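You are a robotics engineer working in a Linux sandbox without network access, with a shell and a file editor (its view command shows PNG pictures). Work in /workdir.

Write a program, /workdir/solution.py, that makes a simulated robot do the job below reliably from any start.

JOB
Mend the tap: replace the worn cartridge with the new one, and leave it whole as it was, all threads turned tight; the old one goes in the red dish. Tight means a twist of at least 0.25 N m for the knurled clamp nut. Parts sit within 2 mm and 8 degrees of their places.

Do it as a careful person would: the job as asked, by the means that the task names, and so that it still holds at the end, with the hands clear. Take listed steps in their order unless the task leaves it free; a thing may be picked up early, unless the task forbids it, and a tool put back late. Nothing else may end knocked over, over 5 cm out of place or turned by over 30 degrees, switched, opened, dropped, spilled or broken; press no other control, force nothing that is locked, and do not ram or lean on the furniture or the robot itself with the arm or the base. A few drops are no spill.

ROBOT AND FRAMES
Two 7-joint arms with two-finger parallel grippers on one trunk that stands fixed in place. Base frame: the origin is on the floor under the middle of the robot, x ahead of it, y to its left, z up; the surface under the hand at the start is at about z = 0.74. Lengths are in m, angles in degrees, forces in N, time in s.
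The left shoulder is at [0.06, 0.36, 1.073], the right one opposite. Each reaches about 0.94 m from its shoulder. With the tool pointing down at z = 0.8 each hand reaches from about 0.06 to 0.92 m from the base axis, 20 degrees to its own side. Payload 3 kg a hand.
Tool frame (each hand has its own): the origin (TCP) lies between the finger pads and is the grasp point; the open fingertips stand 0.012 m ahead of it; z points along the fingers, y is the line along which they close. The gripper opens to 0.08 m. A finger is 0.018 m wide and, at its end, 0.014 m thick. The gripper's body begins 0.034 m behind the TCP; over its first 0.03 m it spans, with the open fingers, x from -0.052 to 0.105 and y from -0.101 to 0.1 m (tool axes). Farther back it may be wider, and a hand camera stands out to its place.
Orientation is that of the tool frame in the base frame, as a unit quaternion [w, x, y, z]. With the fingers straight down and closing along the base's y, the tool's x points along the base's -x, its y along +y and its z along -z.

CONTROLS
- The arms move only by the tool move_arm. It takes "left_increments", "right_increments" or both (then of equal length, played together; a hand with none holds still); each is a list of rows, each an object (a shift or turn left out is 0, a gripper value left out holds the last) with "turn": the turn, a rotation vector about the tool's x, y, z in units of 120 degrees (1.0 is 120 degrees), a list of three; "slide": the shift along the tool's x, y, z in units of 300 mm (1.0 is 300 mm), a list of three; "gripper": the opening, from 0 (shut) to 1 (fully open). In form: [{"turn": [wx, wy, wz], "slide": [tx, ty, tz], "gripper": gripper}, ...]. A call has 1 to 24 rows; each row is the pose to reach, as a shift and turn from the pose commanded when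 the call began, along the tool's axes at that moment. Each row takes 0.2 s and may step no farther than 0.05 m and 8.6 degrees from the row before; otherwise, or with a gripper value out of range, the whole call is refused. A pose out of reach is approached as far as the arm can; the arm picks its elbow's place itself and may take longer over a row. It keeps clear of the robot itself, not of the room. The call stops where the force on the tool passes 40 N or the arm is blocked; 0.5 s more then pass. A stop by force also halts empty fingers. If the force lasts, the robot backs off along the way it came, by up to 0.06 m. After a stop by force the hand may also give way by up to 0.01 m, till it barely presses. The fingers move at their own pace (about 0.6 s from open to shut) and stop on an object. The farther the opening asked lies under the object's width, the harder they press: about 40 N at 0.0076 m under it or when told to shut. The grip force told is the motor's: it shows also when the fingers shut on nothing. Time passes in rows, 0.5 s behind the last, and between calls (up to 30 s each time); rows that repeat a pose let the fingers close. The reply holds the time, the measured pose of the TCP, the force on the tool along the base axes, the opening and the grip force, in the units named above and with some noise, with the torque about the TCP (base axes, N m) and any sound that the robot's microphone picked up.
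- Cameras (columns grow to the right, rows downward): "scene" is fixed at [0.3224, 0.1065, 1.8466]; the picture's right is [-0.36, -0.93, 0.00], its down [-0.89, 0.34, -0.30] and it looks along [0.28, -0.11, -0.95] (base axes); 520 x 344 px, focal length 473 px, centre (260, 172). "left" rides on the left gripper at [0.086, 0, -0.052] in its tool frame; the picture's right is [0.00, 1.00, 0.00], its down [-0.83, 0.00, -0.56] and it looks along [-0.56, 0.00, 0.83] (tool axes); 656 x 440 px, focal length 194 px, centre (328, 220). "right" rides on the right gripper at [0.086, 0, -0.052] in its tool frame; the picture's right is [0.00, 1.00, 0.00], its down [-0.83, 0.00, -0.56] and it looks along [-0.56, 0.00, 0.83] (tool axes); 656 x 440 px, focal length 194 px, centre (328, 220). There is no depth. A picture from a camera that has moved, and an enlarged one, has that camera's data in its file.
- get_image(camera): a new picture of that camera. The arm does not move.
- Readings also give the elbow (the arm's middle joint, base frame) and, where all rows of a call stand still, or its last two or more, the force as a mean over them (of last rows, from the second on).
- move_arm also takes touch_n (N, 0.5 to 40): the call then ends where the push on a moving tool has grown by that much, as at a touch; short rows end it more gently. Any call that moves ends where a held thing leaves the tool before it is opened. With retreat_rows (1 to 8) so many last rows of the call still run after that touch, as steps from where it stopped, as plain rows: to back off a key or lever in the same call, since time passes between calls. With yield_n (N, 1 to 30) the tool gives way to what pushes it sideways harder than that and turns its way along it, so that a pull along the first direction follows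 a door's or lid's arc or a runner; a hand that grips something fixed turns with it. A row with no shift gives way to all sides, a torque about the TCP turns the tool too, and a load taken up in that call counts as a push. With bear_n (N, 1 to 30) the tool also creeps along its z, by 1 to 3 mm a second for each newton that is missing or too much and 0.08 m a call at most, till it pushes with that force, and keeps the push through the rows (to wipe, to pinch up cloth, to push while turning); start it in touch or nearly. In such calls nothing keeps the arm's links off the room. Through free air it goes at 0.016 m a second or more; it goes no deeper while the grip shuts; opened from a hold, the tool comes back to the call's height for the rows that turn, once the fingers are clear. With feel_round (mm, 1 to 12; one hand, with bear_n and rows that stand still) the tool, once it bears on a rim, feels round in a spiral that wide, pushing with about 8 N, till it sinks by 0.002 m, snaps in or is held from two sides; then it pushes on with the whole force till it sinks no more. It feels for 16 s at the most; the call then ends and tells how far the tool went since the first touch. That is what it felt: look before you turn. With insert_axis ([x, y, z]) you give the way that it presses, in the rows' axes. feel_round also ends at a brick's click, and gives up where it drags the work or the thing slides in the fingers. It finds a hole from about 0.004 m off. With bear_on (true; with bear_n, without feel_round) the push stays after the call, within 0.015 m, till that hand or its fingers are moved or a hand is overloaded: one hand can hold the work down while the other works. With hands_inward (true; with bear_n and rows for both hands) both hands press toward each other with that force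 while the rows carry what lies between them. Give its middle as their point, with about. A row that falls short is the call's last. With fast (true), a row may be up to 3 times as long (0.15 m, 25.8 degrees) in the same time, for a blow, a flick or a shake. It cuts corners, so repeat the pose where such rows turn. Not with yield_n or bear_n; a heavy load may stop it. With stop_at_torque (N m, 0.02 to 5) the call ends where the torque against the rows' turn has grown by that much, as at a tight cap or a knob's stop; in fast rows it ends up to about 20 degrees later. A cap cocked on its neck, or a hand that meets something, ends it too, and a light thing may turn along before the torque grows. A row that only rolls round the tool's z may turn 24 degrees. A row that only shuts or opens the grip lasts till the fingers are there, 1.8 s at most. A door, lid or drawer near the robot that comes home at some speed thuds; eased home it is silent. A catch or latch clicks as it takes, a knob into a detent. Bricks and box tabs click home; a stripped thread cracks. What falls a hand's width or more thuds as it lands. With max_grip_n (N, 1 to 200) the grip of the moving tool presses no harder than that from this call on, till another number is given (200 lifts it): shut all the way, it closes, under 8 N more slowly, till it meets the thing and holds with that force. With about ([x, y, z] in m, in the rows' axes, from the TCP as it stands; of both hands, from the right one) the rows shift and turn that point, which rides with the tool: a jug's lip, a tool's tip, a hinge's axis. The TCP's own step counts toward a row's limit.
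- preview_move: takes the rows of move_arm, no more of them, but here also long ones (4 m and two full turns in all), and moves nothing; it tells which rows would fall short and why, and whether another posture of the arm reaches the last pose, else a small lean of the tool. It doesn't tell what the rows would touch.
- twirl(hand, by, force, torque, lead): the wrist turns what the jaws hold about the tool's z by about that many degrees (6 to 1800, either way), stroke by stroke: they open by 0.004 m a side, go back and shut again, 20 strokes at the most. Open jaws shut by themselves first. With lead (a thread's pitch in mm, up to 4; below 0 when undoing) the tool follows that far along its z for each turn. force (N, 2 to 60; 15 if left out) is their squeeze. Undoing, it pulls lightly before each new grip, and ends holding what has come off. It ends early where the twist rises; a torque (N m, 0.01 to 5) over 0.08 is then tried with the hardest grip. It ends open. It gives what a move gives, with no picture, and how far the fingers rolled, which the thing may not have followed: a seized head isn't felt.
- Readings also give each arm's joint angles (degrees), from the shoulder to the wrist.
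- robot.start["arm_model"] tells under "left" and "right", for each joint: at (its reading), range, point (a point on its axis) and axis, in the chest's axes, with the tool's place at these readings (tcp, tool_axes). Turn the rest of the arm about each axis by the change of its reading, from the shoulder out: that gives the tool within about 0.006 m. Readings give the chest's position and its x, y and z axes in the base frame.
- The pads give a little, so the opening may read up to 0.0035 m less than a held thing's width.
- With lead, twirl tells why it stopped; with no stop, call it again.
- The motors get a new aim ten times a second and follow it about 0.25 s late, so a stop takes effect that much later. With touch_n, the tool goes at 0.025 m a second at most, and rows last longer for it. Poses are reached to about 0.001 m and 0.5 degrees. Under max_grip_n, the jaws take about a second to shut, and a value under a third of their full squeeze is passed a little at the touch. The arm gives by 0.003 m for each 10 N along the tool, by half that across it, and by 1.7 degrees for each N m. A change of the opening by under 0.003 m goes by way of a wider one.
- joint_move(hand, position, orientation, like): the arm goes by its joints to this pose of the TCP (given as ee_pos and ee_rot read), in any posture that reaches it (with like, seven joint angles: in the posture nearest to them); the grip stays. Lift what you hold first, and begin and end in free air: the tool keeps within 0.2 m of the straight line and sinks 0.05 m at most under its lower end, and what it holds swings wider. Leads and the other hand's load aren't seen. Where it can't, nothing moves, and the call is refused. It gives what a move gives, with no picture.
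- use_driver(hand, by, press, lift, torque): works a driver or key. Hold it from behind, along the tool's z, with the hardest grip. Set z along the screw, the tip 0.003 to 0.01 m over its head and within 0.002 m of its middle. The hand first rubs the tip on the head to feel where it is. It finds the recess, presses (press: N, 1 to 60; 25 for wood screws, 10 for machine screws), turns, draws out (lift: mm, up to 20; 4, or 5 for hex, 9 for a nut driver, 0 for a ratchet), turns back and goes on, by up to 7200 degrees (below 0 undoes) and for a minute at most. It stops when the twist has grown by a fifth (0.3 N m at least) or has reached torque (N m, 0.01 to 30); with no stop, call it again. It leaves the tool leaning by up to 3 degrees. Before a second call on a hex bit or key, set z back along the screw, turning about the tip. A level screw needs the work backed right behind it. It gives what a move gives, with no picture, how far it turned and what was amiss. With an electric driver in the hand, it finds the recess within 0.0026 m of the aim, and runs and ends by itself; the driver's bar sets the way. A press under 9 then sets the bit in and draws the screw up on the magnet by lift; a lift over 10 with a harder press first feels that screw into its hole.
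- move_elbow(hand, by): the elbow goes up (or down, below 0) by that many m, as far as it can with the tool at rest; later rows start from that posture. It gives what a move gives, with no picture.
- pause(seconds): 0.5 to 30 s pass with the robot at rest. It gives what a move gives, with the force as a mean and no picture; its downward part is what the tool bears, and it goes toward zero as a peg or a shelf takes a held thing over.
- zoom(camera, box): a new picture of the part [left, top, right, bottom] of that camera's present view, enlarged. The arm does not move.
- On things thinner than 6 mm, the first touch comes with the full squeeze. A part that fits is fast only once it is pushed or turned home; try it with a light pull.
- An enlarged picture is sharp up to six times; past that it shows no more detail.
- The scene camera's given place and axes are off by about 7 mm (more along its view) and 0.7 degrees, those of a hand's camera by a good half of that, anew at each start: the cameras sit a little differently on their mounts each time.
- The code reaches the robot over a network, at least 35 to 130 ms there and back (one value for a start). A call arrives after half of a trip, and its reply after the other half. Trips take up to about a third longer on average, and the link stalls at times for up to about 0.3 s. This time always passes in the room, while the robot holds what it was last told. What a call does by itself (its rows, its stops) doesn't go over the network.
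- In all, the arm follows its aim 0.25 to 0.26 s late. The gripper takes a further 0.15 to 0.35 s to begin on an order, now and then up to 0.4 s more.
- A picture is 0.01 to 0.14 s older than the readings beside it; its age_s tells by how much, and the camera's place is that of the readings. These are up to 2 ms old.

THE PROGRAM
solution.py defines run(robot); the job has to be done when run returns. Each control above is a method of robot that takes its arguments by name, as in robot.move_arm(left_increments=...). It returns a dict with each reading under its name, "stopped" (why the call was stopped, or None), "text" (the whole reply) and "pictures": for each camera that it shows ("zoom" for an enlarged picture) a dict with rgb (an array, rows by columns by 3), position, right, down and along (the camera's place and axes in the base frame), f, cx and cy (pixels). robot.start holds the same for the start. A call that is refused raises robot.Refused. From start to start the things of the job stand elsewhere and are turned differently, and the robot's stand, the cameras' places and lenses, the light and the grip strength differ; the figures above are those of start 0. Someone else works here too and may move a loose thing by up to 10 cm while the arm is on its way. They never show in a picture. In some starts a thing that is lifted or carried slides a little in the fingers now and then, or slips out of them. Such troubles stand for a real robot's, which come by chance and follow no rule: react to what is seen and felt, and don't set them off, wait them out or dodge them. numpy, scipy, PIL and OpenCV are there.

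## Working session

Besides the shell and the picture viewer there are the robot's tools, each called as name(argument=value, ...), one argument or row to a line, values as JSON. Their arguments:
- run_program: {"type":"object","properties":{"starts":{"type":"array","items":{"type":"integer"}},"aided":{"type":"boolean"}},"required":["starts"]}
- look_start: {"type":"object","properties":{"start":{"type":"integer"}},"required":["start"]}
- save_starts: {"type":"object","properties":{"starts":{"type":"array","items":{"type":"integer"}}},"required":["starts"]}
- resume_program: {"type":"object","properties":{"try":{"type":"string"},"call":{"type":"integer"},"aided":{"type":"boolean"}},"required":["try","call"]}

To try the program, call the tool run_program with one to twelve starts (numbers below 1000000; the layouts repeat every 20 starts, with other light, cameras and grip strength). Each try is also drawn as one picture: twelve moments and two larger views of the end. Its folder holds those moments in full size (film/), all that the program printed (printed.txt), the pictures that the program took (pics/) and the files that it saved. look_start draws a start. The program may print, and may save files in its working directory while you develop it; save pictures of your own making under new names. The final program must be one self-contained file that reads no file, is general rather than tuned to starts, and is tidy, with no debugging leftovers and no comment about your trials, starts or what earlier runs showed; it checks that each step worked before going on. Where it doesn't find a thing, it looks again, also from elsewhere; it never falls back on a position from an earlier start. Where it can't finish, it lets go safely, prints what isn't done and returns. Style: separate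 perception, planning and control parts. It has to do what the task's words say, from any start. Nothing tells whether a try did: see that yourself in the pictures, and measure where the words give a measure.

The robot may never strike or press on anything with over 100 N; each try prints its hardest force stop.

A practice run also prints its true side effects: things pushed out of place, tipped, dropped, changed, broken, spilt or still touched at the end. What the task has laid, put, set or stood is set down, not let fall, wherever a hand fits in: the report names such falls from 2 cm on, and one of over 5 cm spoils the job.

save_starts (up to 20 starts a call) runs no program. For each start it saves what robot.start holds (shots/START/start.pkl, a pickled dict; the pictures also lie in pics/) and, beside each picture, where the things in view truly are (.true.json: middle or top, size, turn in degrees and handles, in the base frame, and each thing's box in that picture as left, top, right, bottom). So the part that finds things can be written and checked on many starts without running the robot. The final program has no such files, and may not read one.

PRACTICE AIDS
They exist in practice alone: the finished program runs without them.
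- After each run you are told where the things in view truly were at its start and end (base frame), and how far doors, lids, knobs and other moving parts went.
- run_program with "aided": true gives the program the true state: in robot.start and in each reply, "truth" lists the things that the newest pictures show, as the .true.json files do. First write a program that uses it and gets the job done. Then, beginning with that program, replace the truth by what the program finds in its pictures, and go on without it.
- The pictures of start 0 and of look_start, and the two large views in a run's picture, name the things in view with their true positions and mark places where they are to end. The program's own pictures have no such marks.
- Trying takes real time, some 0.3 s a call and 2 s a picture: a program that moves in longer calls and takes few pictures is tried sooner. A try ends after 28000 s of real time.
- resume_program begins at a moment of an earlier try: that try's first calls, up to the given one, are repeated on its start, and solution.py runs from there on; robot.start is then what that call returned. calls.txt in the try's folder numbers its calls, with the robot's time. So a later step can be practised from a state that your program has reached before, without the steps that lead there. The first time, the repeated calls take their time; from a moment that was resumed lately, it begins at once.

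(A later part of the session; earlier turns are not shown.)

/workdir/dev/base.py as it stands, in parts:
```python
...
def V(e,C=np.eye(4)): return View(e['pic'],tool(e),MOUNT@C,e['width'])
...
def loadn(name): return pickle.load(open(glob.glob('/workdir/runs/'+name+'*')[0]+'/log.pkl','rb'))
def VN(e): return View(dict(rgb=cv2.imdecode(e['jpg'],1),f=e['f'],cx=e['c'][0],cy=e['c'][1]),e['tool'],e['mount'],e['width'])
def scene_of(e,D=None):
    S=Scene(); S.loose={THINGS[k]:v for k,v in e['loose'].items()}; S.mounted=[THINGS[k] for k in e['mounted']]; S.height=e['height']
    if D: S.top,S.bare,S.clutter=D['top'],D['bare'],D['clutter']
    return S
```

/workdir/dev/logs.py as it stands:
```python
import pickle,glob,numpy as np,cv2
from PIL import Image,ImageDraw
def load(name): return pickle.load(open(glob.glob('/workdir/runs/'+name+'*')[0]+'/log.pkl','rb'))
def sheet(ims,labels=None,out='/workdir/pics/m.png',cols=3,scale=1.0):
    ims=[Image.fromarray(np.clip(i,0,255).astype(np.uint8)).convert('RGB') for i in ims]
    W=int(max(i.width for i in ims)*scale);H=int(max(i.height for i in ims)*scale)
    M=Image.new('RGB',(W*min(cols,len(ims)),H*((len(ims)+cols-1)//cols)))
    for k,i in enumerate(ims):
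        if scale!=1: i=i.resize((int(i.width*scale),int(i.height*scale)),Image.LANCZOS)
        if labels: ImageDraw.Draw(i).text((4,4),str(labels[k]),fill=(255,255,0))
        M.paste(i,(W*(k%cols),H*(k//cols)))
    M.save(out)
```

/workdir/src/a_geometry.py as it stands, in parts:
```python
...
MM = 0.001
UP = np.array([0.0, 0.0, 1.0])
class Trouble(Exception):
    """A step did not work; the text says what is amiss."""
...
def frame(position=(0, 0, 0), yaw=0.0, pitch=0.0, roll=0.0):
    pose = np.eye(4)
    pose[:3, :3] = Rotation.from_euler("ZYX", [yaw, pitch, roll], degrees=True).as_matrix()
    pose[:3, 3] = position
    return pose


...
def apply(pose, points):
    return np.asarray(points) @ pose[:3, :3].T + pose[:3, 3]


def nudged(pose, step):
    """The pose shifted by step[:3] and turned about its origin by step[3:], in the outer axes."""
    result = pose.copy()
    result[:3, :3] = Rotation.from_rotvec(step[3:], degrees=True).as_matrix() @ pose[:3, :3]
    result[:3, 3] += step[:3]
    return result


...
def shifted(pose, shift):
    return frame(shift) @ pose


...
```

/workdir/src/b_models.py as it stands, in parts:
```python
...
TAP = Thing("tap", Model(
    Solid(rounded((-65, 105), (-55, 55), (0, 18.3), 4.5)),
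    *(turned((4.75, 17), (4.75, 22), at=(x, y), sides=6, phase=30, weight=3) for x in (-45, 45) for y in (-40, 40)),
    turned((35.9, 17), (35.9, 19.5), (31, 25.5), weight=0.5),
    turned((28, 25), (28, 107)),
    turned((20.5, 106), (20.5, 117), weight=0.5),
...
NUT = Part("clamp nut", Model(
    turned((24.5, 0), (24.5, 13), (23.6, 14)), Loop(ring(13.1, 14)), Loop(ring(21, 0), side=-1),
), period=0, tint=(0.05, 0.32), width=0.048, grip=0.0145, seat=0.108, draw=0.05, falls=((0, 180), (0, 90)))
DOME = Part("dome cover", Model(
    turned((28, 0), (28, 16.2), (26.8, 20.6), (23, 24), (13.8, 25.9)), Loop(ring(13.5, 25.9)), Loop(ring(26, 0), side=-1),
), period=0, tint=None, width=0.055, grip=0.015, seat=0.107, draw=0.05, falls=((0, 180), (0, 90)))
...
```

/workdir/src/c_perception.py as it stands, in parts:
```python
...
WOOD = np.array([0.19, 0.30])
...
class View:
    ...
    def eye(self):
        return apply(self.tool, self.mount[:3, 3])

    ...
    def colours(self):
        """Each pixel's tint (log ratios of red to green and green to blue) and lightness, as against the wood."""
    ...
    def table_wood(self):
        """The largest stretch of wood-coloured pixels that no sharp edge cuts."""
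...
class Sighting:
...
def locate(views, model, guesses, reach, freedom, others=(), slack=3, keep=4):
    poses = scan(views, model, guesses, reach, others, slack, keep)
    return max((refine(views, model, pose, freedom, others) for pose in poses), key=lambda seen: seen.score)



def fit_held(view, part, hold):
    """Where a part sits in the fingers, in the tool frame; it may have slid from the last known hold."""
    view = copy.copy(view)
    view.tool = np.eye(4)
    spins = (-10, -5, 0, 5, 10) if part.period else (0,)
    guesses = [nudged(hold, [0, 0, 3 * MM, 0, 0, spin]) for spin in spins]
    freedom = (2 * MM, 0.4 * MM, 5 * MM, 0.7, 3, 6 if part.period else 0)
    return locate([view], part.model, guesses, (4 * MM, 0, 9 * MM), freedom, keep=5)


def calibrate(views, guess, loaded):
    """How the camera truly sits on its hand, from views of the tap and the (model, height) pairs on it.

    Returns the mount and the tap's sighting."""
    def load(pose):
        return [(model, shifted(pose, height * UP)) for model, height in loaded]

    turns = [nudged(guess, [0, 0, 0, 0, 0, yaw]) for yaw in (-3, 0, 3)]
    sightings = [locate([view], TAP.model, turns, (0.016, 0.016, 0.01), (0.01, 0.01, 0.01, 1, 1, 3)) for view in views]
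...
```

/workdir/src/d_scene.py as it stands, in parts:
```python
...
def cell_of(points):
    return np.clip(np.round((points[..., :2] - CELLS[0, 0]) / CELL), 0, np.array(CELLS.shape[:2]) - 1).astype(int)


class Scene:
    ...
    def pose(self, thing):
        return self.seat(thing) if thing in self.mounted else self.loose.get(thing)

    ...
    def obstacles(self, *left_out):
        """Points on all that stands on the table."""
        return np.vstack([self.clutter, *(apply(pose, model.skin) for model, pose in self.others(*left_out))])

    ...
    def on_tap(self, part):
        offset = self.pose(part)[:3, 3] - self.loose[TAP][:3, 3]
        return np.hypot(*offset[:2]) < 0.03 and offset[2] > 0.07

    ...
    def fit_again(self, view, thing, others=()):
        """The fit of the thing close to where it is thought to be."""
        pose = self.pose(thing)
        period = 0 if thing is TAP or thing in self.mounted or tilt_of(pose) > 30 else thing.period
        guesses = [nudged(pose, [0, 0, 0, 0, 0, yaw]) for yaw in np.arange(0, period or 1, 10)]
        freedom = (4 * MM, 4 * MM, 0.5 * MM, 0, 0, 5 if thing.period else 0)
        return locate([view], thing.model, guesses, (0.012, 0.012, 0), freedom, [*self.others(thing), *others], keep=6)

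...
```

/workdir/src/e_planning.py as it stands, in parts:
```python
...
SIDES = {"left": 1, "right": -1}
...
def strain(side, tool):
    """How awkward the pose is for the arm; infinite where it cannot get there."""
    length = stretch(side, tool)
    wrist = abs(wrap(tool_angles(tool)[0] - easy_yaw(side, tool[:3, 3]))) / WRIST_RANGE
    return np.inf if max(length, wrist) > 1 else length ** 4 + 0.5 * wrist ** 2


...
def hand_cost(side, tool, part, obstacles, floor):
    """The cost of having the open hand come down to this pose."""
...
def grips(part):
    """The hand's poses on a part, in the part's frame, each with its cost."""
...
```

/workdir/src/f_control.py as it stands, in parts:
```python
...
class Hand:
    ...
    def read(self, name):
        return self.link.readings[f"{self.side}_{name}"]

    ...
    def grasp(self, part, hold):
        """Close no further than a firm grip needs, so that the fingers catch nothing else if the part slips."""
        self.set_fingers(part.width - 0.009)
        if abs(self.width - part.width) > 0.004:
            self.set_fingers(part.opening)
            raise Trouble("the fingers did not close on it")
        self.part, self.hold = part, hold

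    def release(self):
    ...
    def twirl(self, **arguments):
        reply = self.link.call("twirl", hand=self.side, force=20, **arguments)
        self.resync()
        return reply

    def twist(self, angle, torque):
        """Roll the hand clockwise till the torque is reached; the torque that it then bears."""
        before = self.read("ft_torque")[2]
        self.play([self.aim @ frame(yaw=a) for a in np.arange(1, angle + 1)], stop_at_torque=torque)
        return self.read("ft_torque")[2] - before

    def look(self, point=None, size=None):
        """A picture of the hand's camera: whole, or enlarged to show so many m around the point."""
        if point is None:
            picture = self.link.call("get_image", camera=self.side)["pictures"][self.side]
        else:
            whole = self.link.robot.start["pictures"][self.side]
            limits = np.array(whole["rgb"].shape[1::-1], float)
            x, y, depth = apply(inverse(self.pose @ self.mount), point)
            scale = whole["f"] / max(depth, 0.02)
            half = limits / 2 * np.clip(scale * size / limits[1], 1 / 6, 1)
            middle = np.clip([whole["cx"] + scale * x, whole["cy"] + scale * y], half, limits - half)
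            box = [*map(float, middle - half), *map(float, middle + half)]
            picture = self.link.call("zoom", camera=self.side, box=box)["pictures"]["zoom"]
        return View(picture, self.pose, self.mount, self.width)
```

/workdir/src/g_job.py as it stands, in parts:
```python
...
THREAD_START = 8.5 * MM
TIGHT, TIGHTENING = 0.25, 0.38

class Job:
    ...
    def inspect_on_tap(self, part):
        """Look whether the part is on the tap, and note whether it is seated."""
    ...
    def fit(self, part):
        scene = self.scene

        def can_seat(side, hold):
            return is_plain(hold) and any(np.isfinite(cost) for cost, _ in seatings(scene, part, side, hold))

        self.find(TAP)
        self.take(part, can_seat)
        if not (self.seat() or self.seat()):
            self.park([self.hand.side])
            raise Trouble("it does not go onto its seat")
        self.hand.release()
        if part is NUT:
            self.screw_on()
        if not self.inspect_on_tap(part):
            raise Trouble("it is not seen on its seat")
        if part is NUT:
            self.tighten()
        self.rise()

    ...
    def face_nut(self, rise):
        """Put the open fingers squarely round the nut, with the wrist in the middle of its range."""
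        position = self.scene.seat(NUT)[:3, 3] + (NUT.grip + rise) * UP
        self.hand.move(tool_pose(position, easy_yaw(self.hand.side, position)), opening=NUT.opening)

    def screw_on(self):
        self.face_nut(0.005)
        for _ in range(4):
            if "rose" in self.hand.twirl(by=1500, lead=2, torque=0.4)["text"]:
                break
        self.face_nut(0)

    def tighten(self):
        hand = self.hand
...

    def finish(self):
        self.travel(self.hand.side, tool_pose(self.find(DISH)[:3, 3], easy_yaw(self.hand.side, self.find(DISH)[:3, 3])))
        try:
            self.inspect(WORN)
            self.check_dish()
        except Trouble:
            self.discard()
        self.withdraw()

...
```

```bash
cd /workdir/dev; python - <<'E'
from base import *
D=loadn('028')
for e in D['log']:
    t=e['truth'].get('knurled clamp nut')
    if t and e['call']>140: print(e['call'],e.get('thing'),t['yaw'],t['foot_top_z'],end=' | ')
E
cd ..; echo; sed 's/; the commanded pose.*//; s/stopped in row//' runs/028_start0/printed.txt | grep twirl | cut -c1-220; cut -c1-200 runs/013_start0/printed.txt | head -50; grep -h "seated nut\|held nut over" runs/02[456]*/printed.txt | cut -c1-150
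```

```text
143 clamp nut -80.0 [0.74, 0.754] | 148 tap -19.0 [0.95, 0.964] | 150 clamp nut -19.0 [0.904, 0.918] | 157 clamp nut -33.0 [0.848, 0.862] | 170 tap -33.0 [0.848, 0.862] | 174 clamp nut -33.0 [0.848, 0.862] | 182 tap -34.0 [0.95, 0.965] | 184 clamp nut -34.0 [0.904, 0.919] | 186 clamp nut -34.0 [0.904, 0.919] | 193 clamp nut -48.0 [0.848, 0.862] | 205 tap -49.0 [0.848, 0.862] | 208 clamp nut -49.0 [0.848, 0.862] | 216 tap -64.0 [0.949, 0.964] | 218 clamp nut -64.0 [0.903, 0.918] | 225 clamp nut -78.0 [0.848, 0.862] | 231 dome cover -78.0 [0.848, 0.862] | 234 dome cover -78.0 [0.848, 0.862] | 239 tap -78.0 [0.848, 0.862] | 241 dome cover -78.0 [0.848, 0.862] | 244 dome cover -78.0 [0.848, 0.862] | 247 lever -78.0 [0.848, 0.862] | 251 lever -78.0 [0.848, 0.862] | 256 tap -78.0 [0.848, 0.862] | 258 lever -78.0 [0.848, 0.862] | 260 lever -78.0 [0.848, 0.862] | 262 lever -78.0 [0.848, 0.862] | 266 lever -78.0 [0.848, 0.862] | 270 worn cartridge -78.0 [0.848, 0.862] | 271 red dish -78.0 [0.848, 0.862] | 
      #84 t=211 twirl ['hand', 'force', 'by', 'lead'] p=[0.6239, -0.0473, 0.8679] F=[-0.2, 0.4, -1.1] Tz=0.01 w=0.0737 g=0.0   -890.0
      #85 t=244 twirl ['hand', 'force', 'by', 'lead'] p=[0.6237, -0.0466, 0.8752] F=[0.5, -0.7, -0.9] Tz=0.01 w=0.0486 g=18.8  it has come off its thread and is still held -350.0
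      #154 t=443 twirl ['hand', 'force', 'by', 'lead', 'torque'] p=[0.6241, -0.0472, 0.8618] F=[0.4, -0.8, 0.8] Tz=0.02 w=0.0735 g=0.1   1080.0
      #155 t=468 twirl ['hand', 'force', 'by', 'lead', 'torque'] p=[0.6242, -0.0474, 0.8619] F=[1.3, 0.6, -0.6] Tz=0.01 w=0.073 g=0.1  the twist at the wrist rose to the torque asked for 31.0
      #175 t=564 twirl ['hand', 'force', 'by', 'lead'] p=[0.6239, -0.0469, 0.8662] F=[-0.1, -0.1, -0.4] Tz=0.01 w=0.0715 g=0.0   -711.0
      #176 t=611 twirl ['hand', 'force', 'by', 'lead'] p=[0.6236, -0.0475, 0.8737] F=[0.0, -0.7, -0.2] Tz=-0.02 w=0.047 g=18.3  it has come off its thread and is still held -530.0
      #190 t=705 twirl ['hand', 'force', 'by', 'lead', 'torque'] p=[0.6241, -0.0475, 0.8614] F=[-0.1, 0.3, -0.1] Tz=-0.04 w=0.071 g=0.1   1070.0
      #191 t=728 twirl ['hand', 'force', 'by', 'lead', 'torque'] p=[0.6239, -0.0471, 0.8613] F=[0.3, 0.5, 0.4] Tz=0.01 w=0.071 g=0.0  the twist at the wrist rose to the torque asked for 21.0
      #209 t=819 twirl ['hand', 'force', 'by', 'lead'] p=[0.624, -0.0473, 0.8667] F=[0.1, -0.6, 0.4] Tz=0.02 w=0.0731 g=0.1   -701.0
      #210 t=866 twirl ['hand', 'force', 'by', 'lead'] p=[0.6235, -0.0465, 0.8739] F=[0.0, -0.1, -0.5] Tz=-0.01 w=0.0474 g=19.7  it has come off its thread and is still held -540.0
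      #222 t=958 twirl ['hand', 'force', 'by', 'lead', 'torque'] p=[0.6241, -0.0476, 0.8637] F=[-0.1, -0.3, 0.1] Tz=0.04 w=0.0708 g=0.0   1070.0
      #223 t=982 twirl ['hand', 'force', 'by', 'lead', 'torque'] p=[0.6239, -0.0477, 0.8639] F=[0.0, 0.3, -0.4] Tz=0.0 w=0.0708 g=0.2  the twist at the wrist rose to the torque asked for 21.0
g10            t=77.8 p=[ 0.6244 -0.0472  0.8596] yaw=-0.23 z=[-0.12 -0.34] F=[-0.7, 0.2, 0.0] T=[-0.06, -0.03, -0.02] w=0.0478 g=9.3 q7=35.4 stop=None 
Tz -0.066+-0.018 Ty sd 0.031
g10            t=91.7 p=[ 0.6233 -0.0472  0.8639] yaw=-0.34 z=[-0.12 -0.23] F=[0.0, 0.4, -0.8] T=[-0.12, -0.03, 0.0] w=0.0477 g=10.4 q7=35.5 stop=None 
Tz -0.010+-0.030 Ty sd 0.049
g20            t=105.0 p=[ 0.6236 -0.0473  0.86  ] yaw=0.11 z=[0.11 0.23] F=[0.1, 0.2, -0.3] T=[0.08, 0.02, -0.02] w=0.0476 g=19.7 q7=34.8 stop=None 
Tz -0.051+-0.055 Ty sd 0.056
g20            t=118.8 p=[ 0.6236 -0.047   0.8638] yaw=-0.00 z=[-0.23 -0.11] F=[-0.1, -0.6, 0.8] T=[0.1, 0.03, -0.08] w=0.0479 g=19.4 q7=35.0 stop=None 
Tz -0.043+-0.032 Ty sd 0.051
g30            t=132.3 p=[ 0.6239 -0.0474  0.8599] yaw=0.34 z=[ 0.34 -0.11] F=[0.2, -0.1, -0.6] T=[-0.06, -0.01, -0.04] w=0.0477 g=27.9 q7=35.0 stop=None 
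Tz -0.055+-0.050 Ty sd 0.044
g30            t=145.8 p=[ 0.624  -0.0472  0.8641] yaw=-0.12 z=[-0.34 -0.23] F=[-1.2, -3.4, 0.5] T=[0.02, 0.0, -0.1] w=0.0473 g=27.0 q7=35.1 stop=None 
Tz -0.075+-0.040 Ty sd 0.033
g200           t=159.4 p=[ 0.6238 -0.0473  0.8599] yaw=-0.11 z=[0. 0.] F=[-2.0, -2.9, 0.9] T=[0.08, 0.08, -0.09] w=0.0471 g=39.7 q7=35.1 stop=None 
Tz -0.054+-0.059 Ty sd 0.051
g200           t=173.7 p=[ 0.6243 -0.0471  0.8642] yaw=0.00 z=[-0.23  0.  ] F=[3.1, 3.4, -0.4] T=[-0.11, 0.09, 0.03] w=0.0471 g=39.8 q7=34.8 stop=None 
Tz -0.033+-0.056 Ty sd 0.107
tight -1.26 Tz 0.050+-0.052 Ty sd 0.051 0.0472 -107.0 -109.0
tight -2.75 Tz 0.010+-0.016 Ty sd 0.065 0.0474 -108.0 -109.0
tight -4.36 Tz 0.035+-0.045 Ty sd 0.087 0.0474 -110.0 -109.0
tight -5.73 Tz 0.095+-0.056 Ty sd 0.126 0.0474 -111.0 -109.0
tight -7.22 Tz 0.080+-0.106 Ty sd 0.204 0.0474 -112.0 -109.0
tight -8.49 Tz 0.133+-0.116 Ty sd 0.205 0.047 -113.0 -109.0
tight -9.87 Tz 0.205+-0.093 Ty sd 0.221 0.047 -114.0 -109.0
tight -11.59 Tz 0.230+-0.076 Ty sd 0.189 0.0471 -115.0 -109.0
tight -12.97 Tz 0.217+-0.067 Ty sd 0.167 0.0474 -116.0 -109.0
tight -14.48 Tz 0.207+-0.066 Ty sd 0.184 0.0477 -116.0 -109.0
tight -15.98 Tz 0.238+-0.057 Ty sd 0.165 0.0478 -116.0 -109.0
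tight -17.72 Tz 0.197+-0.077 Ty sd 0.172 0.048 -117.0 -109.0
tight -18.89 Tz 0.150+-0.085 Ty sd 0.166 0.0482 -117.0 -109.0
tight -20.51 Tz 0.122+-0.101 Ty sd 0.148 0.0483 -117.0 -109.0
undo -19.34 Tz 0.040+-0.059 Ty sd 0.153 0.0482 -117.0 -109.0
undo -17.83 Tz 0.130+-0.066 Ty sd 0.146 0.0477 -117.0 -109.0
undo -15.98 Tz 0.163+-0.092 Ty sd 0.143 0.0475 -117.0 -109.0
undo -14.59 Tz 0.147+-0.038 Ty sd 0.151 0.0474 -117.0 -109.0
undo -13.1 Tz 0.170+-0.078 Ty sd 0.143 0.0474 -117.0 -109.0
undo -12.05 Tz 0.000+-0.150 Ty sd 0.142 0.0469 -117.0 -109.0
undo -10.67 Tz -0.277+-0.163 Ty sd 0.179 0.0469 -116.0 -109.0
undo -9.29 Tz -0.188+-0.169 Ty sd 0.119 0.0471 -115.0 -109.0
undo -7.57 Tz -0.198+-0.063 Ty sd 0.038 0.0471 -114.0 -109.0
undo -6.19 Tz -0.115+-0.072 Ty sd 0.023 0.0471 -112.0 -109.0
undo -4.47 Tz -0.055+-0.036 Ty sd 0.054 0.0471 -111.0 -109.0
undo -3.09 Tz -0.015+-0.052 Ty sd 0.039 0.047 -109.0 -109.0
undo -1.6 Tz -0.070+-0.027 Ty sd 0.058 0.047 -108.0 -109.0
undo -0.23 Tz -0.025+-0.029 Ty sd 0.054 0.047 -106.0 -109.0
undo 1.49 Tz -0.018+-0.048 Ty sd 0.052 0.047 -104.0 -109.0
undo 2.98 Tz 0.003+-0.044 Ty sd 0.066 0.047 -103.0 -109.0
   held nut over: off [ 0.5  0.4 14.3] yaw 74.7 tilt 0 w 0.0471
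   seated nut (array([ 0.514, -0.121,  0.848]), 120.0, 0) (array([ 0.514 , -0.1212,  0.74  ]), -49.0) [ 0.5148 -0.1214  0.74  ]
   held nut over: off [ 0.4 -0.4 14.7] yaw -118.0 tilt 0 w 0.0481
   seated nut (array([0.695, 0.017, 0.848]), -75.0, 0) (array([0.6948, 0.0166, 0.74  ]), -59.0) [0.6957 0.0172 0.74  ]
   held nut over: off [-2.2 -0.1 15.1] yaw -142.8 tilt 0 w 0.0477
   seated nut (array([ 0.582, -0.108,  0.848]), -94.0, 0) (array([ 0.5825, -0.1088,  0.74  ]), -108.0) [ 0.5827 -0.1083  0.74  ]
   held nut over: off [ 0.1 -0.1 13.8] yaw 74.9 tilt 0 w 0.0471
   seated nut (array([ 0.443, -0.017,  0.848]), 121.0, 0) (array([ 0.4436, -0.0176,  0.74  ]), -42.0) [ 0.4433 -0.0172  0.74  ]
   held nut over: off [ 0.5 -0.3 14.3] yaw 30.0 tilt 0 w 0.0485
   seated nut (array([ 0.606, -0.112,  0.848]), 78.0, 0) (array([ 0.606 , -0.1125,  0.74  ]), -90.0) [ 0.606 -0.112  0.74 ]
   held nut over: off [ 0.1 -0.2 13.6] yaw 57.3 tilt 0 w 0.048
   seated nut (array([0.561, 0.012, 0.848]), 104.0, 0) (array([0.5619, 0.0117, 0.74  ]), -64.0) [0.562  0.0116 0.74  ]
```

```bash
cd /workdir && python - <<'E'
s=open('src/c_perception.py').read()
a=s.index('def fit_held');b=s.index('def calibrate')
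s=s[:a]+'''def fit_held(view, part, hold):
    """Where a part sits in the fingers, in the tool frame.

    One view tells depth poorly, so a tilt or a shift across the fingers is believed only if it fits clearly better."""
    view = copy.copy(view)
    view.tool = np.eye(4)
    guesses = [nudged(hold, [0, 0, 3 * MM, 0, 0, spin]) for spin in ((-10, -5, 0, 5, 10) if part.period else (0,))]
    spin = 6 if part.period else 0
    straight = locate([view], part.model, guesses, (0, 0, 9 * MM), (0, 0.4 * MM, 5 * MM, 0.7, 0, spin), keep=5)
    askew = locate([view], part.model, guesses, (4 * MM, 0, 9 * MM), (2 * MM, 0.4 * MM, 5 * MM, 0.7, 3, spin), keep=5)
    return askew if askew.score > straight.score + 0.035 else straight


'''+s[b:]
open('src/c_perception.py','w').write(s)
s=open('src/d_scene.py').read()
s=s.replace("freedom = (4 * MM, 4 * MM, 0.5 * MM, 0, 0,","freedom = (4 * MM, 4 * MM, 0, 0, 0,")
open('src/d_scene.py','w').write(s)
s=open('src/f_control.py').read()
a=s.index('    def twist(');b=s.index('    def look(')
s=s[:a]+s[b:]
s=s.replace("        self.part, self.hold = part, hold\n","        self.part, self.hold = part, shifted(hold, [0, -apply(hold, part.grip * UP)[1], 0])\n")
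open('src/f_control.py','w').write(s)
s=open('src/g_job.py').read()
a=s.index('    def screw_on(');b=s.index('    def finish(')
s=s[:a]+'''    def screw_on(self):
        """Run the nut down till the twist has risen to one of the torques, which are all well over what is asked."""
        self.face_nut(0.005)
        tight = any("rose" in self.hand.twirl(by=1500, lead=2, torque=torque)["text"] for torque in TORQUES)
        self.face_nut(0)
        return tight

'''+s[b:]
s=s.replace("TIGHT, TIGHTENING = 0.25, 0.38","TORQUES = (0.4, 0.4, 0.4, 0.32)")
s=s.replace('''        if part is NUT:
            self.screw_on()
        if not self.inspect_on_tap(part):
            raise Trouble("it is not seen on its seat")
        if part is NUT:
            self.tighten()
''','''        fast = part is not NUT or self.screw_on()
        if not self.inspect_on_tap(part):
            raise Trouble("it is not seen on its seat")
        if not fast:
            raise Trouble("it does not get tight")
''')
open('src/g_job.py','w').write(s)
E
cd dev; python - <<'E'
from base import *
D=loadn('028'); e=[e for e in D['log'] if e['call']==64][0]; S=scene_of(e,D)
obs=S.obstacles(DOME,TAP,*S.mounted)
for side in SIDES:
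    print(side,[ (round(strain(side,S.pose(DOME)@g),2),round(hand_cost(side,S.pose(DOME)@g,DOME,obs,S.height),2)) for g,c in grips(DOME) if c==0][::2])
print(S.on_tap(DOME))
E
```

```text
left [(np.float64(0.57), np.float64(11.82)), (np.float64(0.55), np.float64(0.55)), (np.float64(0.58), np.float64(0.58)), (np.float64(0.64), np.float64(0.64)), (np.float64(0.75), np.float64(3.93)), (np.float64(0.9), np.float64(22.08)), (inf, inf), (inf, inf), (inf, inf), (np.float64(0.88), np.float64(4.15)), (np.float64(0.74), np.float64(3.92)), (np.float64(0.63), np.float64(21.81))]
right [(inf, inf), (inf, inf), (np.float64(0.75), np.float64(0.75)), (np.float64(0.59), np.float64(0.59)), (np.float64(0.48), np.float64(3.67)), (np.float64(0.42), np.float64(21.59)), (np.float64(0.39), np.float64(11.64)), (np.float64(0.41), np.float64(1.21)), (np.float64(0.47), np.float64(15.19)), (np.float64(0.57), np.float64(3.83)), (np.float64(0.71), np.float64(3.9)), (inf, inf)]
True
```

```bash
cd /workdir/dev; cat > map.py <<'E'
from base import *
maps=[];lab=[]
for name in sys.argv[1:]:
  for d in sorted(glob.glob('/workdir/runs/'+name+'*')):
    D=pickle.load(open(d+'/log.pkl','rb')); es=[e for e in D['log'] if 'clamp nut' in e['loose'] and not e['held']] or D['log'][-1:]; S=scene_of(es[0],D)
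    im=np.zeros((*S.bare.shape,3)); im[S.top]=60; im[S.bare]=(0,110,0)
    for p in S.obstacles():
        i,j=cell_of(p); im[i,j]=(255,max(im[i,j,1] if im[i,j,0]==255 else 0,(p[2]-.74)*900),0)
    maps.append(cv2.resize(im[::-1,::-1],None,fx=3,fy=3,interpolation=cv2.INTER_NEAREST)); lab.append(d[14:])
sheet(maps,lab,cols=4)
E
python map.py 028
```

```text
(no output)
```

View /workdir/pics/m.png

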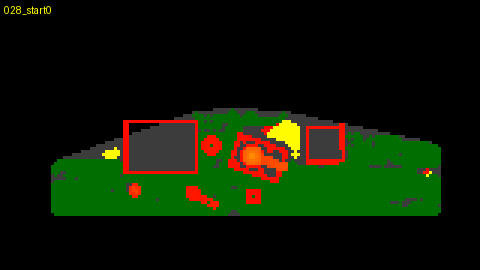

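```bash
cd /workdir/dev; cat > t17.py <<'E'
from base import *
D=loadn('028'); vs=[VN(e) for e in D['log'] if e['f']<200][3:5]+[V(e) for r in ('026_start6','026_start7') for e in load(r)[:1]]
ims=[]
for v in vs:
    along = WOOD / np.linalg.norm(WOOD); depth, hue = v.colours[0] @ along, v.colours[0] @ [along[1], -along[0]]
    ims+=[v.rgb,np.dstack([(depth>-.11)*255,(abs(hue)<.055)*128+(depth<.2)*100,(v.edge_image>.3)*255]),v.rgb*v.table_wood[...,None]]
sheet(ims,cols=3,scale=.8)
E
python t17.py
```

```text
(no output)
```

View /workdir/pics/m.png

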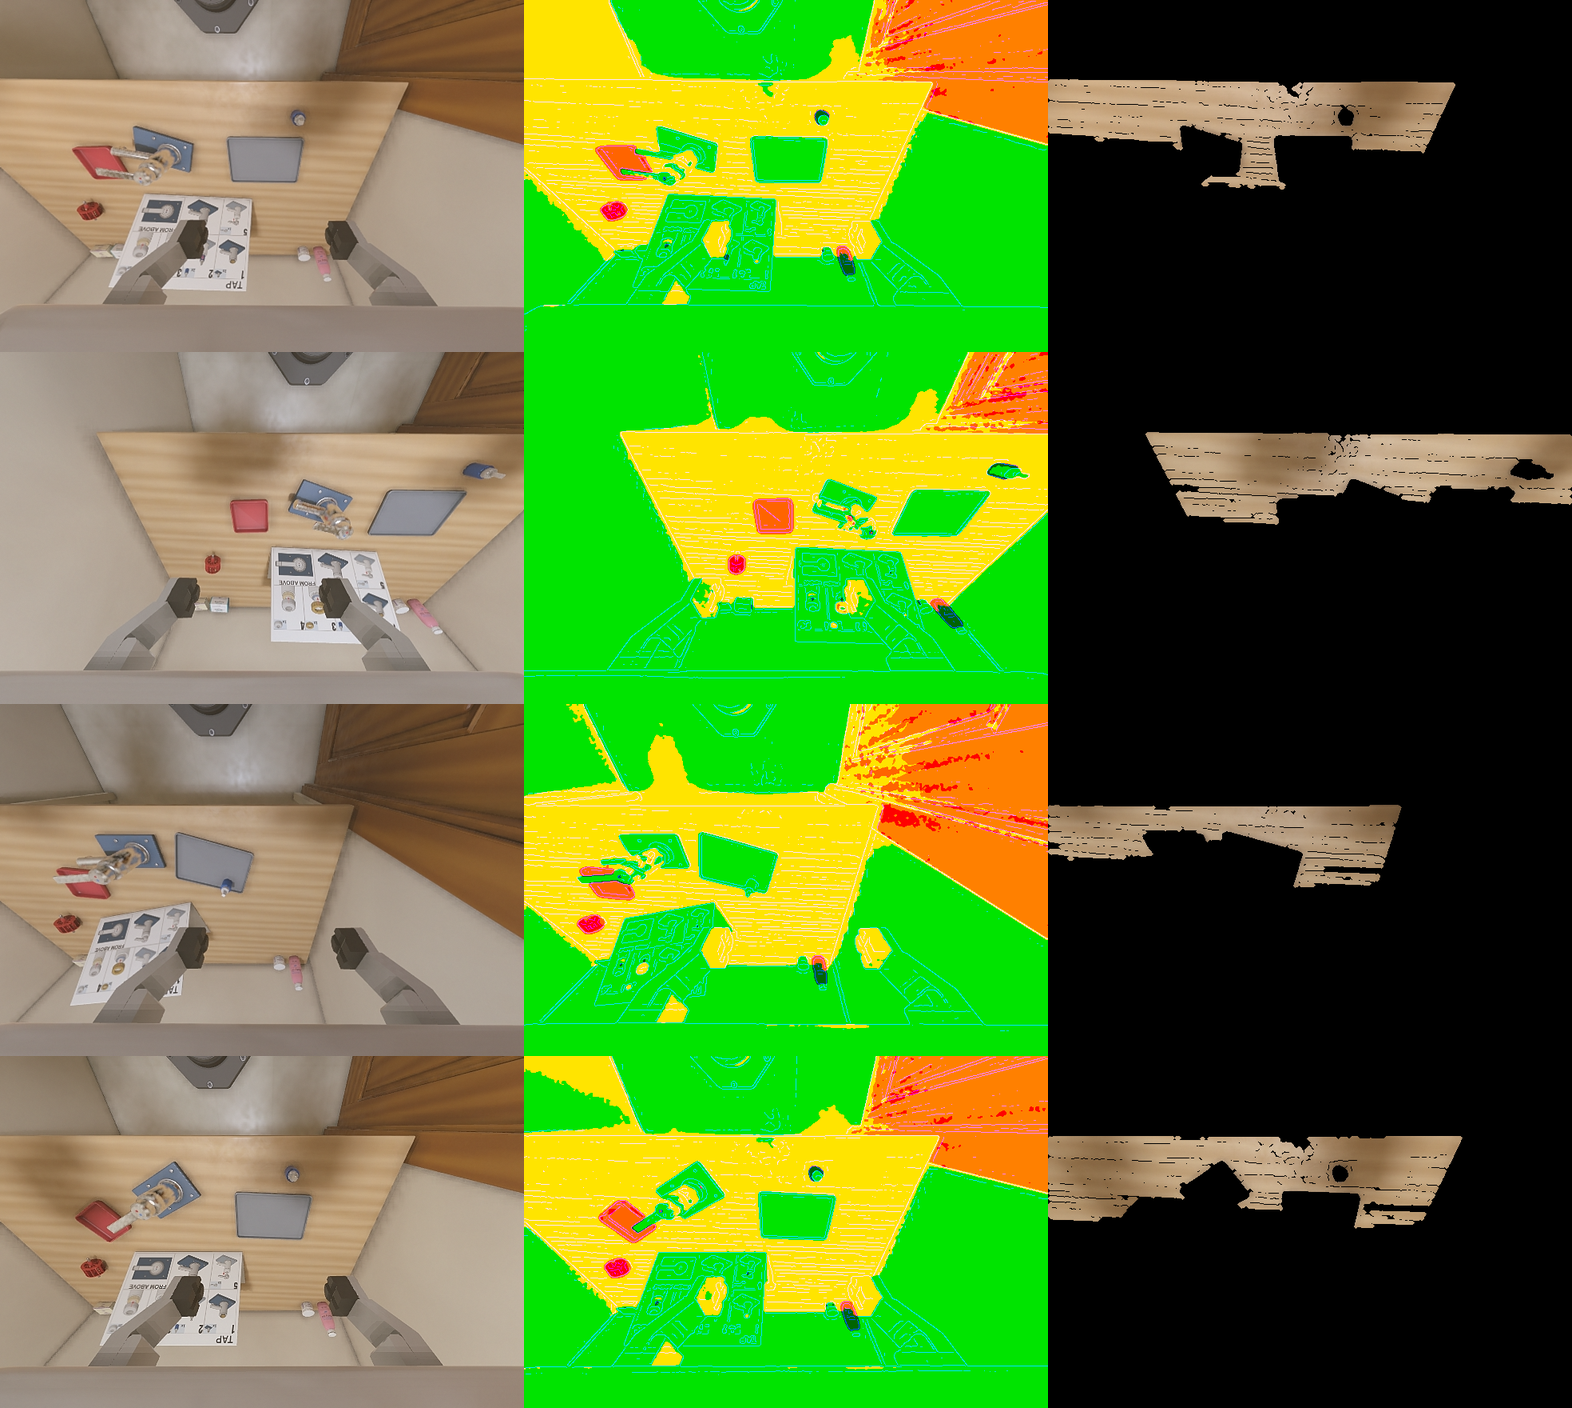

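```bash
cd /workdir && wc -l src/* && cat src/a_geometry.py src/b_models.py
```

```text
  107 src/a_geometry.py
  190 src/b_models.py
  270 src/c_perception.py
  117 src/d_scene.py
  168 src/e_planning.py
  142 src/f_control.py
  325 src/g_job.py
 1319 total
"""Mend the mixer tap: change the worn cartridge for the new one and fit all parts again.

Geometry and models say what the things are like, perception finds them in pictures,
planning chooses hands, grips and places, control moves the arms, and the job ties them together.
"""
import copy
import functools
import itertools
from dataclasses import dataclass

import cv2
import numpy as np
from scipy import ndimage
from scipy.optimize import least_squares
from scipy.spatial import ConvexHull, cKDTree
from scipy.spatial.transform import Rotation

# ======================================================================================
# Geometry: poses are 4 x 4 matrices, lengths are in m and angles in degrees
# ======================================================================================

MM = 0.001
UP = np.array([0.0, 0.0, 1.0])


class Trouble(Exception):
    """A step did not work; the text says what is amiss."""


def wrap(angle, period=360):
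    return (angle + period / 2) % period - period / 2


def heading(yaw):
    return np.array([np.cos(np.radians(yaw)), np.sin(np.radians(yaw)), 0.0])


def frame(position=(0, 0, 0), yaw=0.0, pitch=0.0, roll=0.0):
    pose = np.eye(4)
    pose[:3, :3] = Rotation.from_euler("ZYX", [yaw, pitch, roll], degrees=True).as_matrix()
    pose[:3, 3] = position
    return pose


def inverse(pose):
    result = np.eye(4)
    result[:3, :3] = pose[:3, :3].T
    result[:3, 3] = -pose[:3, :3].T @ pose[:3, 3]
    return result


def apply(pose, points):
    return np.asarray(points) @ pose[:3, :3].T + pose[:3, 3]


def nudged(pose, step):
    """The pose shifted by step[:3] and turned about its origin by step[3:], in the outer axes."""
    result = pose.copy()
    result[:3, :3] = Rotation.from_rotvec(step[3:], degrees=True).as_matrix() @ pose[:3, :3]
    result[:3, 3] += step[:3]
    return result


def difference(pose, origin):
    """The step that nudges origin onto pose."""
    turn = Rotation.from_matrix(pose[:3, :3] @ origin[:3, :3].T).as_rotvec(degrees=True)
    return np.r_[pose[:3, 3] - origin[:3, 3], turn]


def shifted(pose, shift):
    return frame(shift) @ pose


def yaw_of(pose):
    return np.degrees(np.arctan2(pose[1, 0], pose[0, 0]))


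def tilt_of(pose):
    return np.degrees(np.arccos(np.clip(pose[2, 2], -1, 1)))


def flat_distance(a, b):
    return np.linalg.norm(np.asarray(a)[..., :2] - np.asarray(b)[..., :2], axis=-1)


def tool_pose(position, yaw, lean=(0, 0)):
    """A hand that points down with this yaw and then leans by a level rotation vector."""
    return nudged(frame(position, yaw, pitch=180), [0, 0, 0, *lean, 0])


def tool_angles(pose):
    """The yaw and the lean that tool_pose would need."""
    axis = np.cross(-UP, pose[:3, 2])
    sine = np.linalg.norm(axis)
    lean = axis / max(sine, 1e-9) * np.degrees(np.arctan2(sine, -pose[2, 2]))
    return yaw_of(nudged(pose, [0, 0, 0, *-lean]) @ frame(pitch=180)), lean[:2]


def at_height(pose, height):
    return shifted(pose, (height - pose[2, 3]) * UP)


def backed(pose, distance):
    """The hand drawn back along its fingers."""
    return pose @ frame(-distance * UP)


# ======================================================================================
# Models: the shapes of the things, as unions of convex solids
# ======================================================================================


class Solid:
    """A convex piece of a model, given by its corners in mm; weight tells how much its edges count."""

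    def __init__(self, corners, weight=1.0):
        self.hull, self.weight = ConvexHull(np.asarray(corners, float) * MM), weight
        self.planes = np.unique(self.hull.equations.round(6), axis=0)

    def edges(self):
        """Each edge as its two ends, the normals of the faces that meet in it, and its weight."""
        normals = self.hull.equations[:, :3]
        for i, (corners, neighbours) in enumerate(zip(self.hull.simplices, self.hull.neighbors)):
            for k, j in enumerate(neighbours):
                if j > i and normals[i] @ normals[j] < 0.9999:
                    yield (*self.hull.points[np.delete(corners, k)], normals[i], normals[j], self.weight)

    def distance(self, points):
        return (points @ self.planes[:, :3].T + self.planes[:, 3]).max(axis=-1)

    def hides(self, points, eye):
        planes = self.planes
        here = points @ planes[:, :3].T + planes[:, 3] + 0.15 * MM
        there = planes[:, :3] @ eye + planes[:, 3] + 0.15 * MM
        crossing = here / (here - there + 1e-12)
        enter = np.where(here > 0, np.where(there > 0, 2, crossing), 0).max(axis=-1)
        leave = np.where((there > 0) & (here <= 0), crossing, 1).min(axis=-1)
        return enter < leave


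class Loop:
    """A closed line on a level face that looks up (side 1) or down: a mark or the rim of a hole."""

    def __init__(self, corners, side=1, weight=1.0):
        self.corners, self.normal, self.weight = np.asarray(corners, float) * MM, side * UP, weight

    def edges(self):
        for a, b in zip(self.corners, np.roll(self.corners, 1, axis=0)):
            yield a, b, self.normal, self.normal, self.weight


def ring(radius, z, at=(0, 0), sides=48, phase=0):
    angles = np.radians(phase + np.arange(sides) * 360 / sides)
    return np.c_[at[0] + radius * np.cos(angles), at[1] + radius * np.sin(angles), np.full(sides, z)]


def turned(*profile, weight=1.0, **form):
    """A solid about the z axis from (radius, height) pairs."""
    return Solid(np.vstack([ring(radius, z, **form) for radius, z in profile]), weight)


def block(xs, ys, zs, weight=1.0):
    return Solid(list(itertools.product(xs, ys, zs)), weight)


def rounded(xs, ys, zs, radius):
    """The corners of a box with rounded edges."""
    ball = np.vstack([ring(np.cos(a), np.sin(a), sides=16) for a in np.radians(np.arange(-90, 91, 22.5))])
    inner = itertools.product(*((low + radius, high - radius) for low, high in (xs, ys, zs)))
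    return np.unique(np.vstack([corner + radius * ball for corner in inner]).round(4), axis=0)


def slanted(corners, height, pitch):
    return apply(frame((0, 0, height), pitch=pitch), corners)


class Model:
    """What shows of a thing: the creases and outlines of its solids, and the loops on them."""

    def __init__(self, *pieces, spacing=1.5 * MM):
        self.pieces = pieces
        self.solids = [piece for piece in pieces if isinstance(piece, Solid)]
        self.corners = np.vstack([solid.hull.points for solid in self.solids])
        self.middle, self.size = (self.corners.min(axis=0) + self.corners.max(axis=0)) / 2, np.ptp(self.corners, axis=0)
        rows = [np.zeros((0, 15))]
        for a, b, one, other, weight in (edge for piece in pieces if piece.weight for edge in piece.edges()):
            length = np.linalg.norm(b - a)
            count = max(1, round(length / spacing))
            sharp = not 0.86 < one @ other < 0.99995
            rest = np.r_[(b - a) / length, one, other, sharp, length / count, weight]
            rows.append(np.c_[a + np.outer((np.arange(count) + 0.5) / count, b - a), np.tile(rest, (count, 1))])
        rows = np.vstack(rows)
        self.points, self.tangents, self.one, self.other = np.split(rows[:, :12], 4, axis=1)
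        self.sharp, self.lengths, self.weights = rows[:, 12] > 0, rows[:, 13], rows[:, 14]

    def skin(self):
        """Points about 5 mm apart along the edges."""
        return self.points[np.unique((self.points / (5 * MM)).round(), axis=0, return_index=True)[1]]

    def distance(self, points):
        return np.min([solid.distance(points) for solid in self.solids], axis=0)

    def hides(self, points, eye):
        return np.any([solid.hides(points, eye) for solid in self.solids if solid.distance(eye) > 0], axis=0)

    def visible(self, eye):
        """The indices of the edge points that are seen from the eye."""
        rays = eye - self.points
        one, other = (self.one * rays).sum(axis=1) > 0, (self.other * rays).sum(axis=1) > 0
        chosen = np.flatnonzero(np.where(self.sharp, one | other, one != other))
        return chosen[~self.hides(self.points[chosen], eye)]


def pan(length, width, depth):
    """An open flat container: a floor and four walls."""
    x, y = length / 2, width / 2
    walls = [((-x, x), (y - 4, y)), ((-x, x), (-y, 4 - y)), ((x - 4, x), (-y, y)), ((-x, 4 - x), (-y, y))]
    return Model(block((2 - x, x - 2), (2 - y, y - 2), (0, 4), weight=0),
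                 *(block(xs, ys, (0, depth)) for xs, ys in walls), spacing=3 * MM)


@functools.cache
def gripper(opening_mm):
    """The hand in the tool frame: pads, fingers, rail, wrist and camera."""
    h = opening_mm / 2
    pads = [(h, 12), (h + 10, 12), (h, -10), (h + 16, -10)]
    links = [(h + 5, -10), (h + 16, -10), (h + 16, -34), (h + 28, -34)]
    fingers = [Solid([(x, side * y, z) for x in (-half, half) for y, z in outline], 0)
               for outline, half in ((pads, 9.5), (links, 11)) for side in (-1, 1)]
    rail = Solid([(s * x, y, z) for s in (-1, 1) for y in (-102, 102) for x, z in ((20, -34), (32, -70), (32, -110))], 0)
    wrist = turned((53, -60), (56, -300), sides=8, weight=0)
    return Model(*fingers, rail, wrist, block((62, 107), (-20, 20), (-78, -34), 0))


@dataclass(frozen=True, eq=False)
class Thing:
    name: str
    model: Model
    period: float  # the turn after which it looks the same; 0 if it is round
    tint: tuple | None  # its colour as against the table's wood, if it has one of its own


@dataclass(frozen=True, eq=False)
class Part(Thing):
    width: float  # across the place where it is gripped
    grip: float  # the height of that place over its foot
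    seat: float  # the height of its foot on the tap, over the table
    draw: float  # how far it rises till it is free of the tap
    falls: tuple  # pitch and roll of the ways it can lie, besides upright

    @property
    def opening(self):
        return min(self.width + 0.03, 0.08)


TAP = Thing("tap", Model(
    Solid(rounded((-65, 105), (-55, 55), (0, 18.3), 4.5)),
    *(turned((4.75, 17), (4.75, 22), at=(x, y), sides=6, phase=30, weight=3) for x in (-45, 45) for y in (-40, 40)),
    turned((35.9, 17), (35.9, 19.5), (31, 25.5), weight=0.5),
    turned((28, 25), (28, 107)),
    turned((20.5, 106), (20.5, 117), weight=0.5),
    Solid(slanted(np.vstack([ring(11.4, z, sides=24) for z in (15, 119)]), 59, 79.5), weight=0.5),
), period=360, tint=(-0.24, -0.36))
DISH = Thing("red dish", pan(120, 120, 22), period=90, tint=(0.48, -0.22))
TRAY = Thing("tray", pan(240, 170, 13), period=180, tint=(-0.14, -0.25))
CARTRIDGE = Model(
    turned((17.5, 0), (17.5, 38), (16.5, 39)),
    turned((12.5, 38), (12.5, 50), (11.4, 51)),
    block((-4.9, 4.9), (-4.9, 4.9), (50, 72.5)),
    *(Loop([(s * x, y, 39) for x, y in ((12.8, -1.5), (17.5, -1.5), (17.5, 1.5), (12.8, 1.5))], weight=3)
      for s in (-1, 1)))
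WORN, NEW = (Part(name, CARTRIDGE, period=180, tint=tint, width=0.024, grip=0.052, seat=0.080, draw=0.043,
                  falls=((0, 90),)) for name, tint in (("worn cartridge", None), ("new cartridge", (-0.32, -0.58))))
NUT = Part("clamp nut", Model(
    turned((24.5, 0), (24.5, 13), (23.6, 14)), Loop(ring(13.1, 14)), Loop(ring(21, 0), side=-1),
), period=0, tint=(0.05, 0.32), width=0.048, grip=0.0145, seat=0.108, draw=0.05, falls=((0, 180), (0, 90)))
DOME = Part("dome cover", Model(
    turned((28, 0), (28, 16.2), (26.8, 20.6), (23, 24), (13.8, 25.9)), Loop(ring(13.5, 25.9)), Loop(ring(26, 0), side=-1),
), period=0, tint=None, width=0.055, grip=0.015, seat=0.107, draw=0.05, falls=((0, 180), (0, 90)))
LEVER = Part("lever", Model(
    turned((20.9, 0), (20.9, 21.4), (15, 27.2)),
    Solid(slanted(rounded((12, 89.5), (-10, 10), (-4.6, 0), 2.2), 21.9, -8), weight=0.5),
    *(Loop(ring(2.75, 27.2, at=(0, y), sides=24), weight=3) for y in (-5, 5)),
), period=360, tint=None, width=0.042, grip=0.017, seat=0.134, draw=0.025, falls=((-3, 180), (7, 90), (7, -90)))


def resting_poses(thing, fallen):
    """The ways in which a thing can stand, or lie if it has fallen, with its middle over the origin."""
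    attitudes = [(0, 0), *(thing.falls if fallen else ())]
    for pitch, roll in attitudes:
        period = 360 if abs(roll) == 90 else thing.period
        for yaw in np.arange(0, period or 1, 10):
            pose = frame(yaw=yaw, pitch=pitch, roll=roll)
            corners = apply(pose, thing.model.corners)
            low, high = corners.min(axis=0), corners.max(axis=0)
            yield shifted(pose, -np.r_[(low + high)[:2] / 2, low[2]])
```

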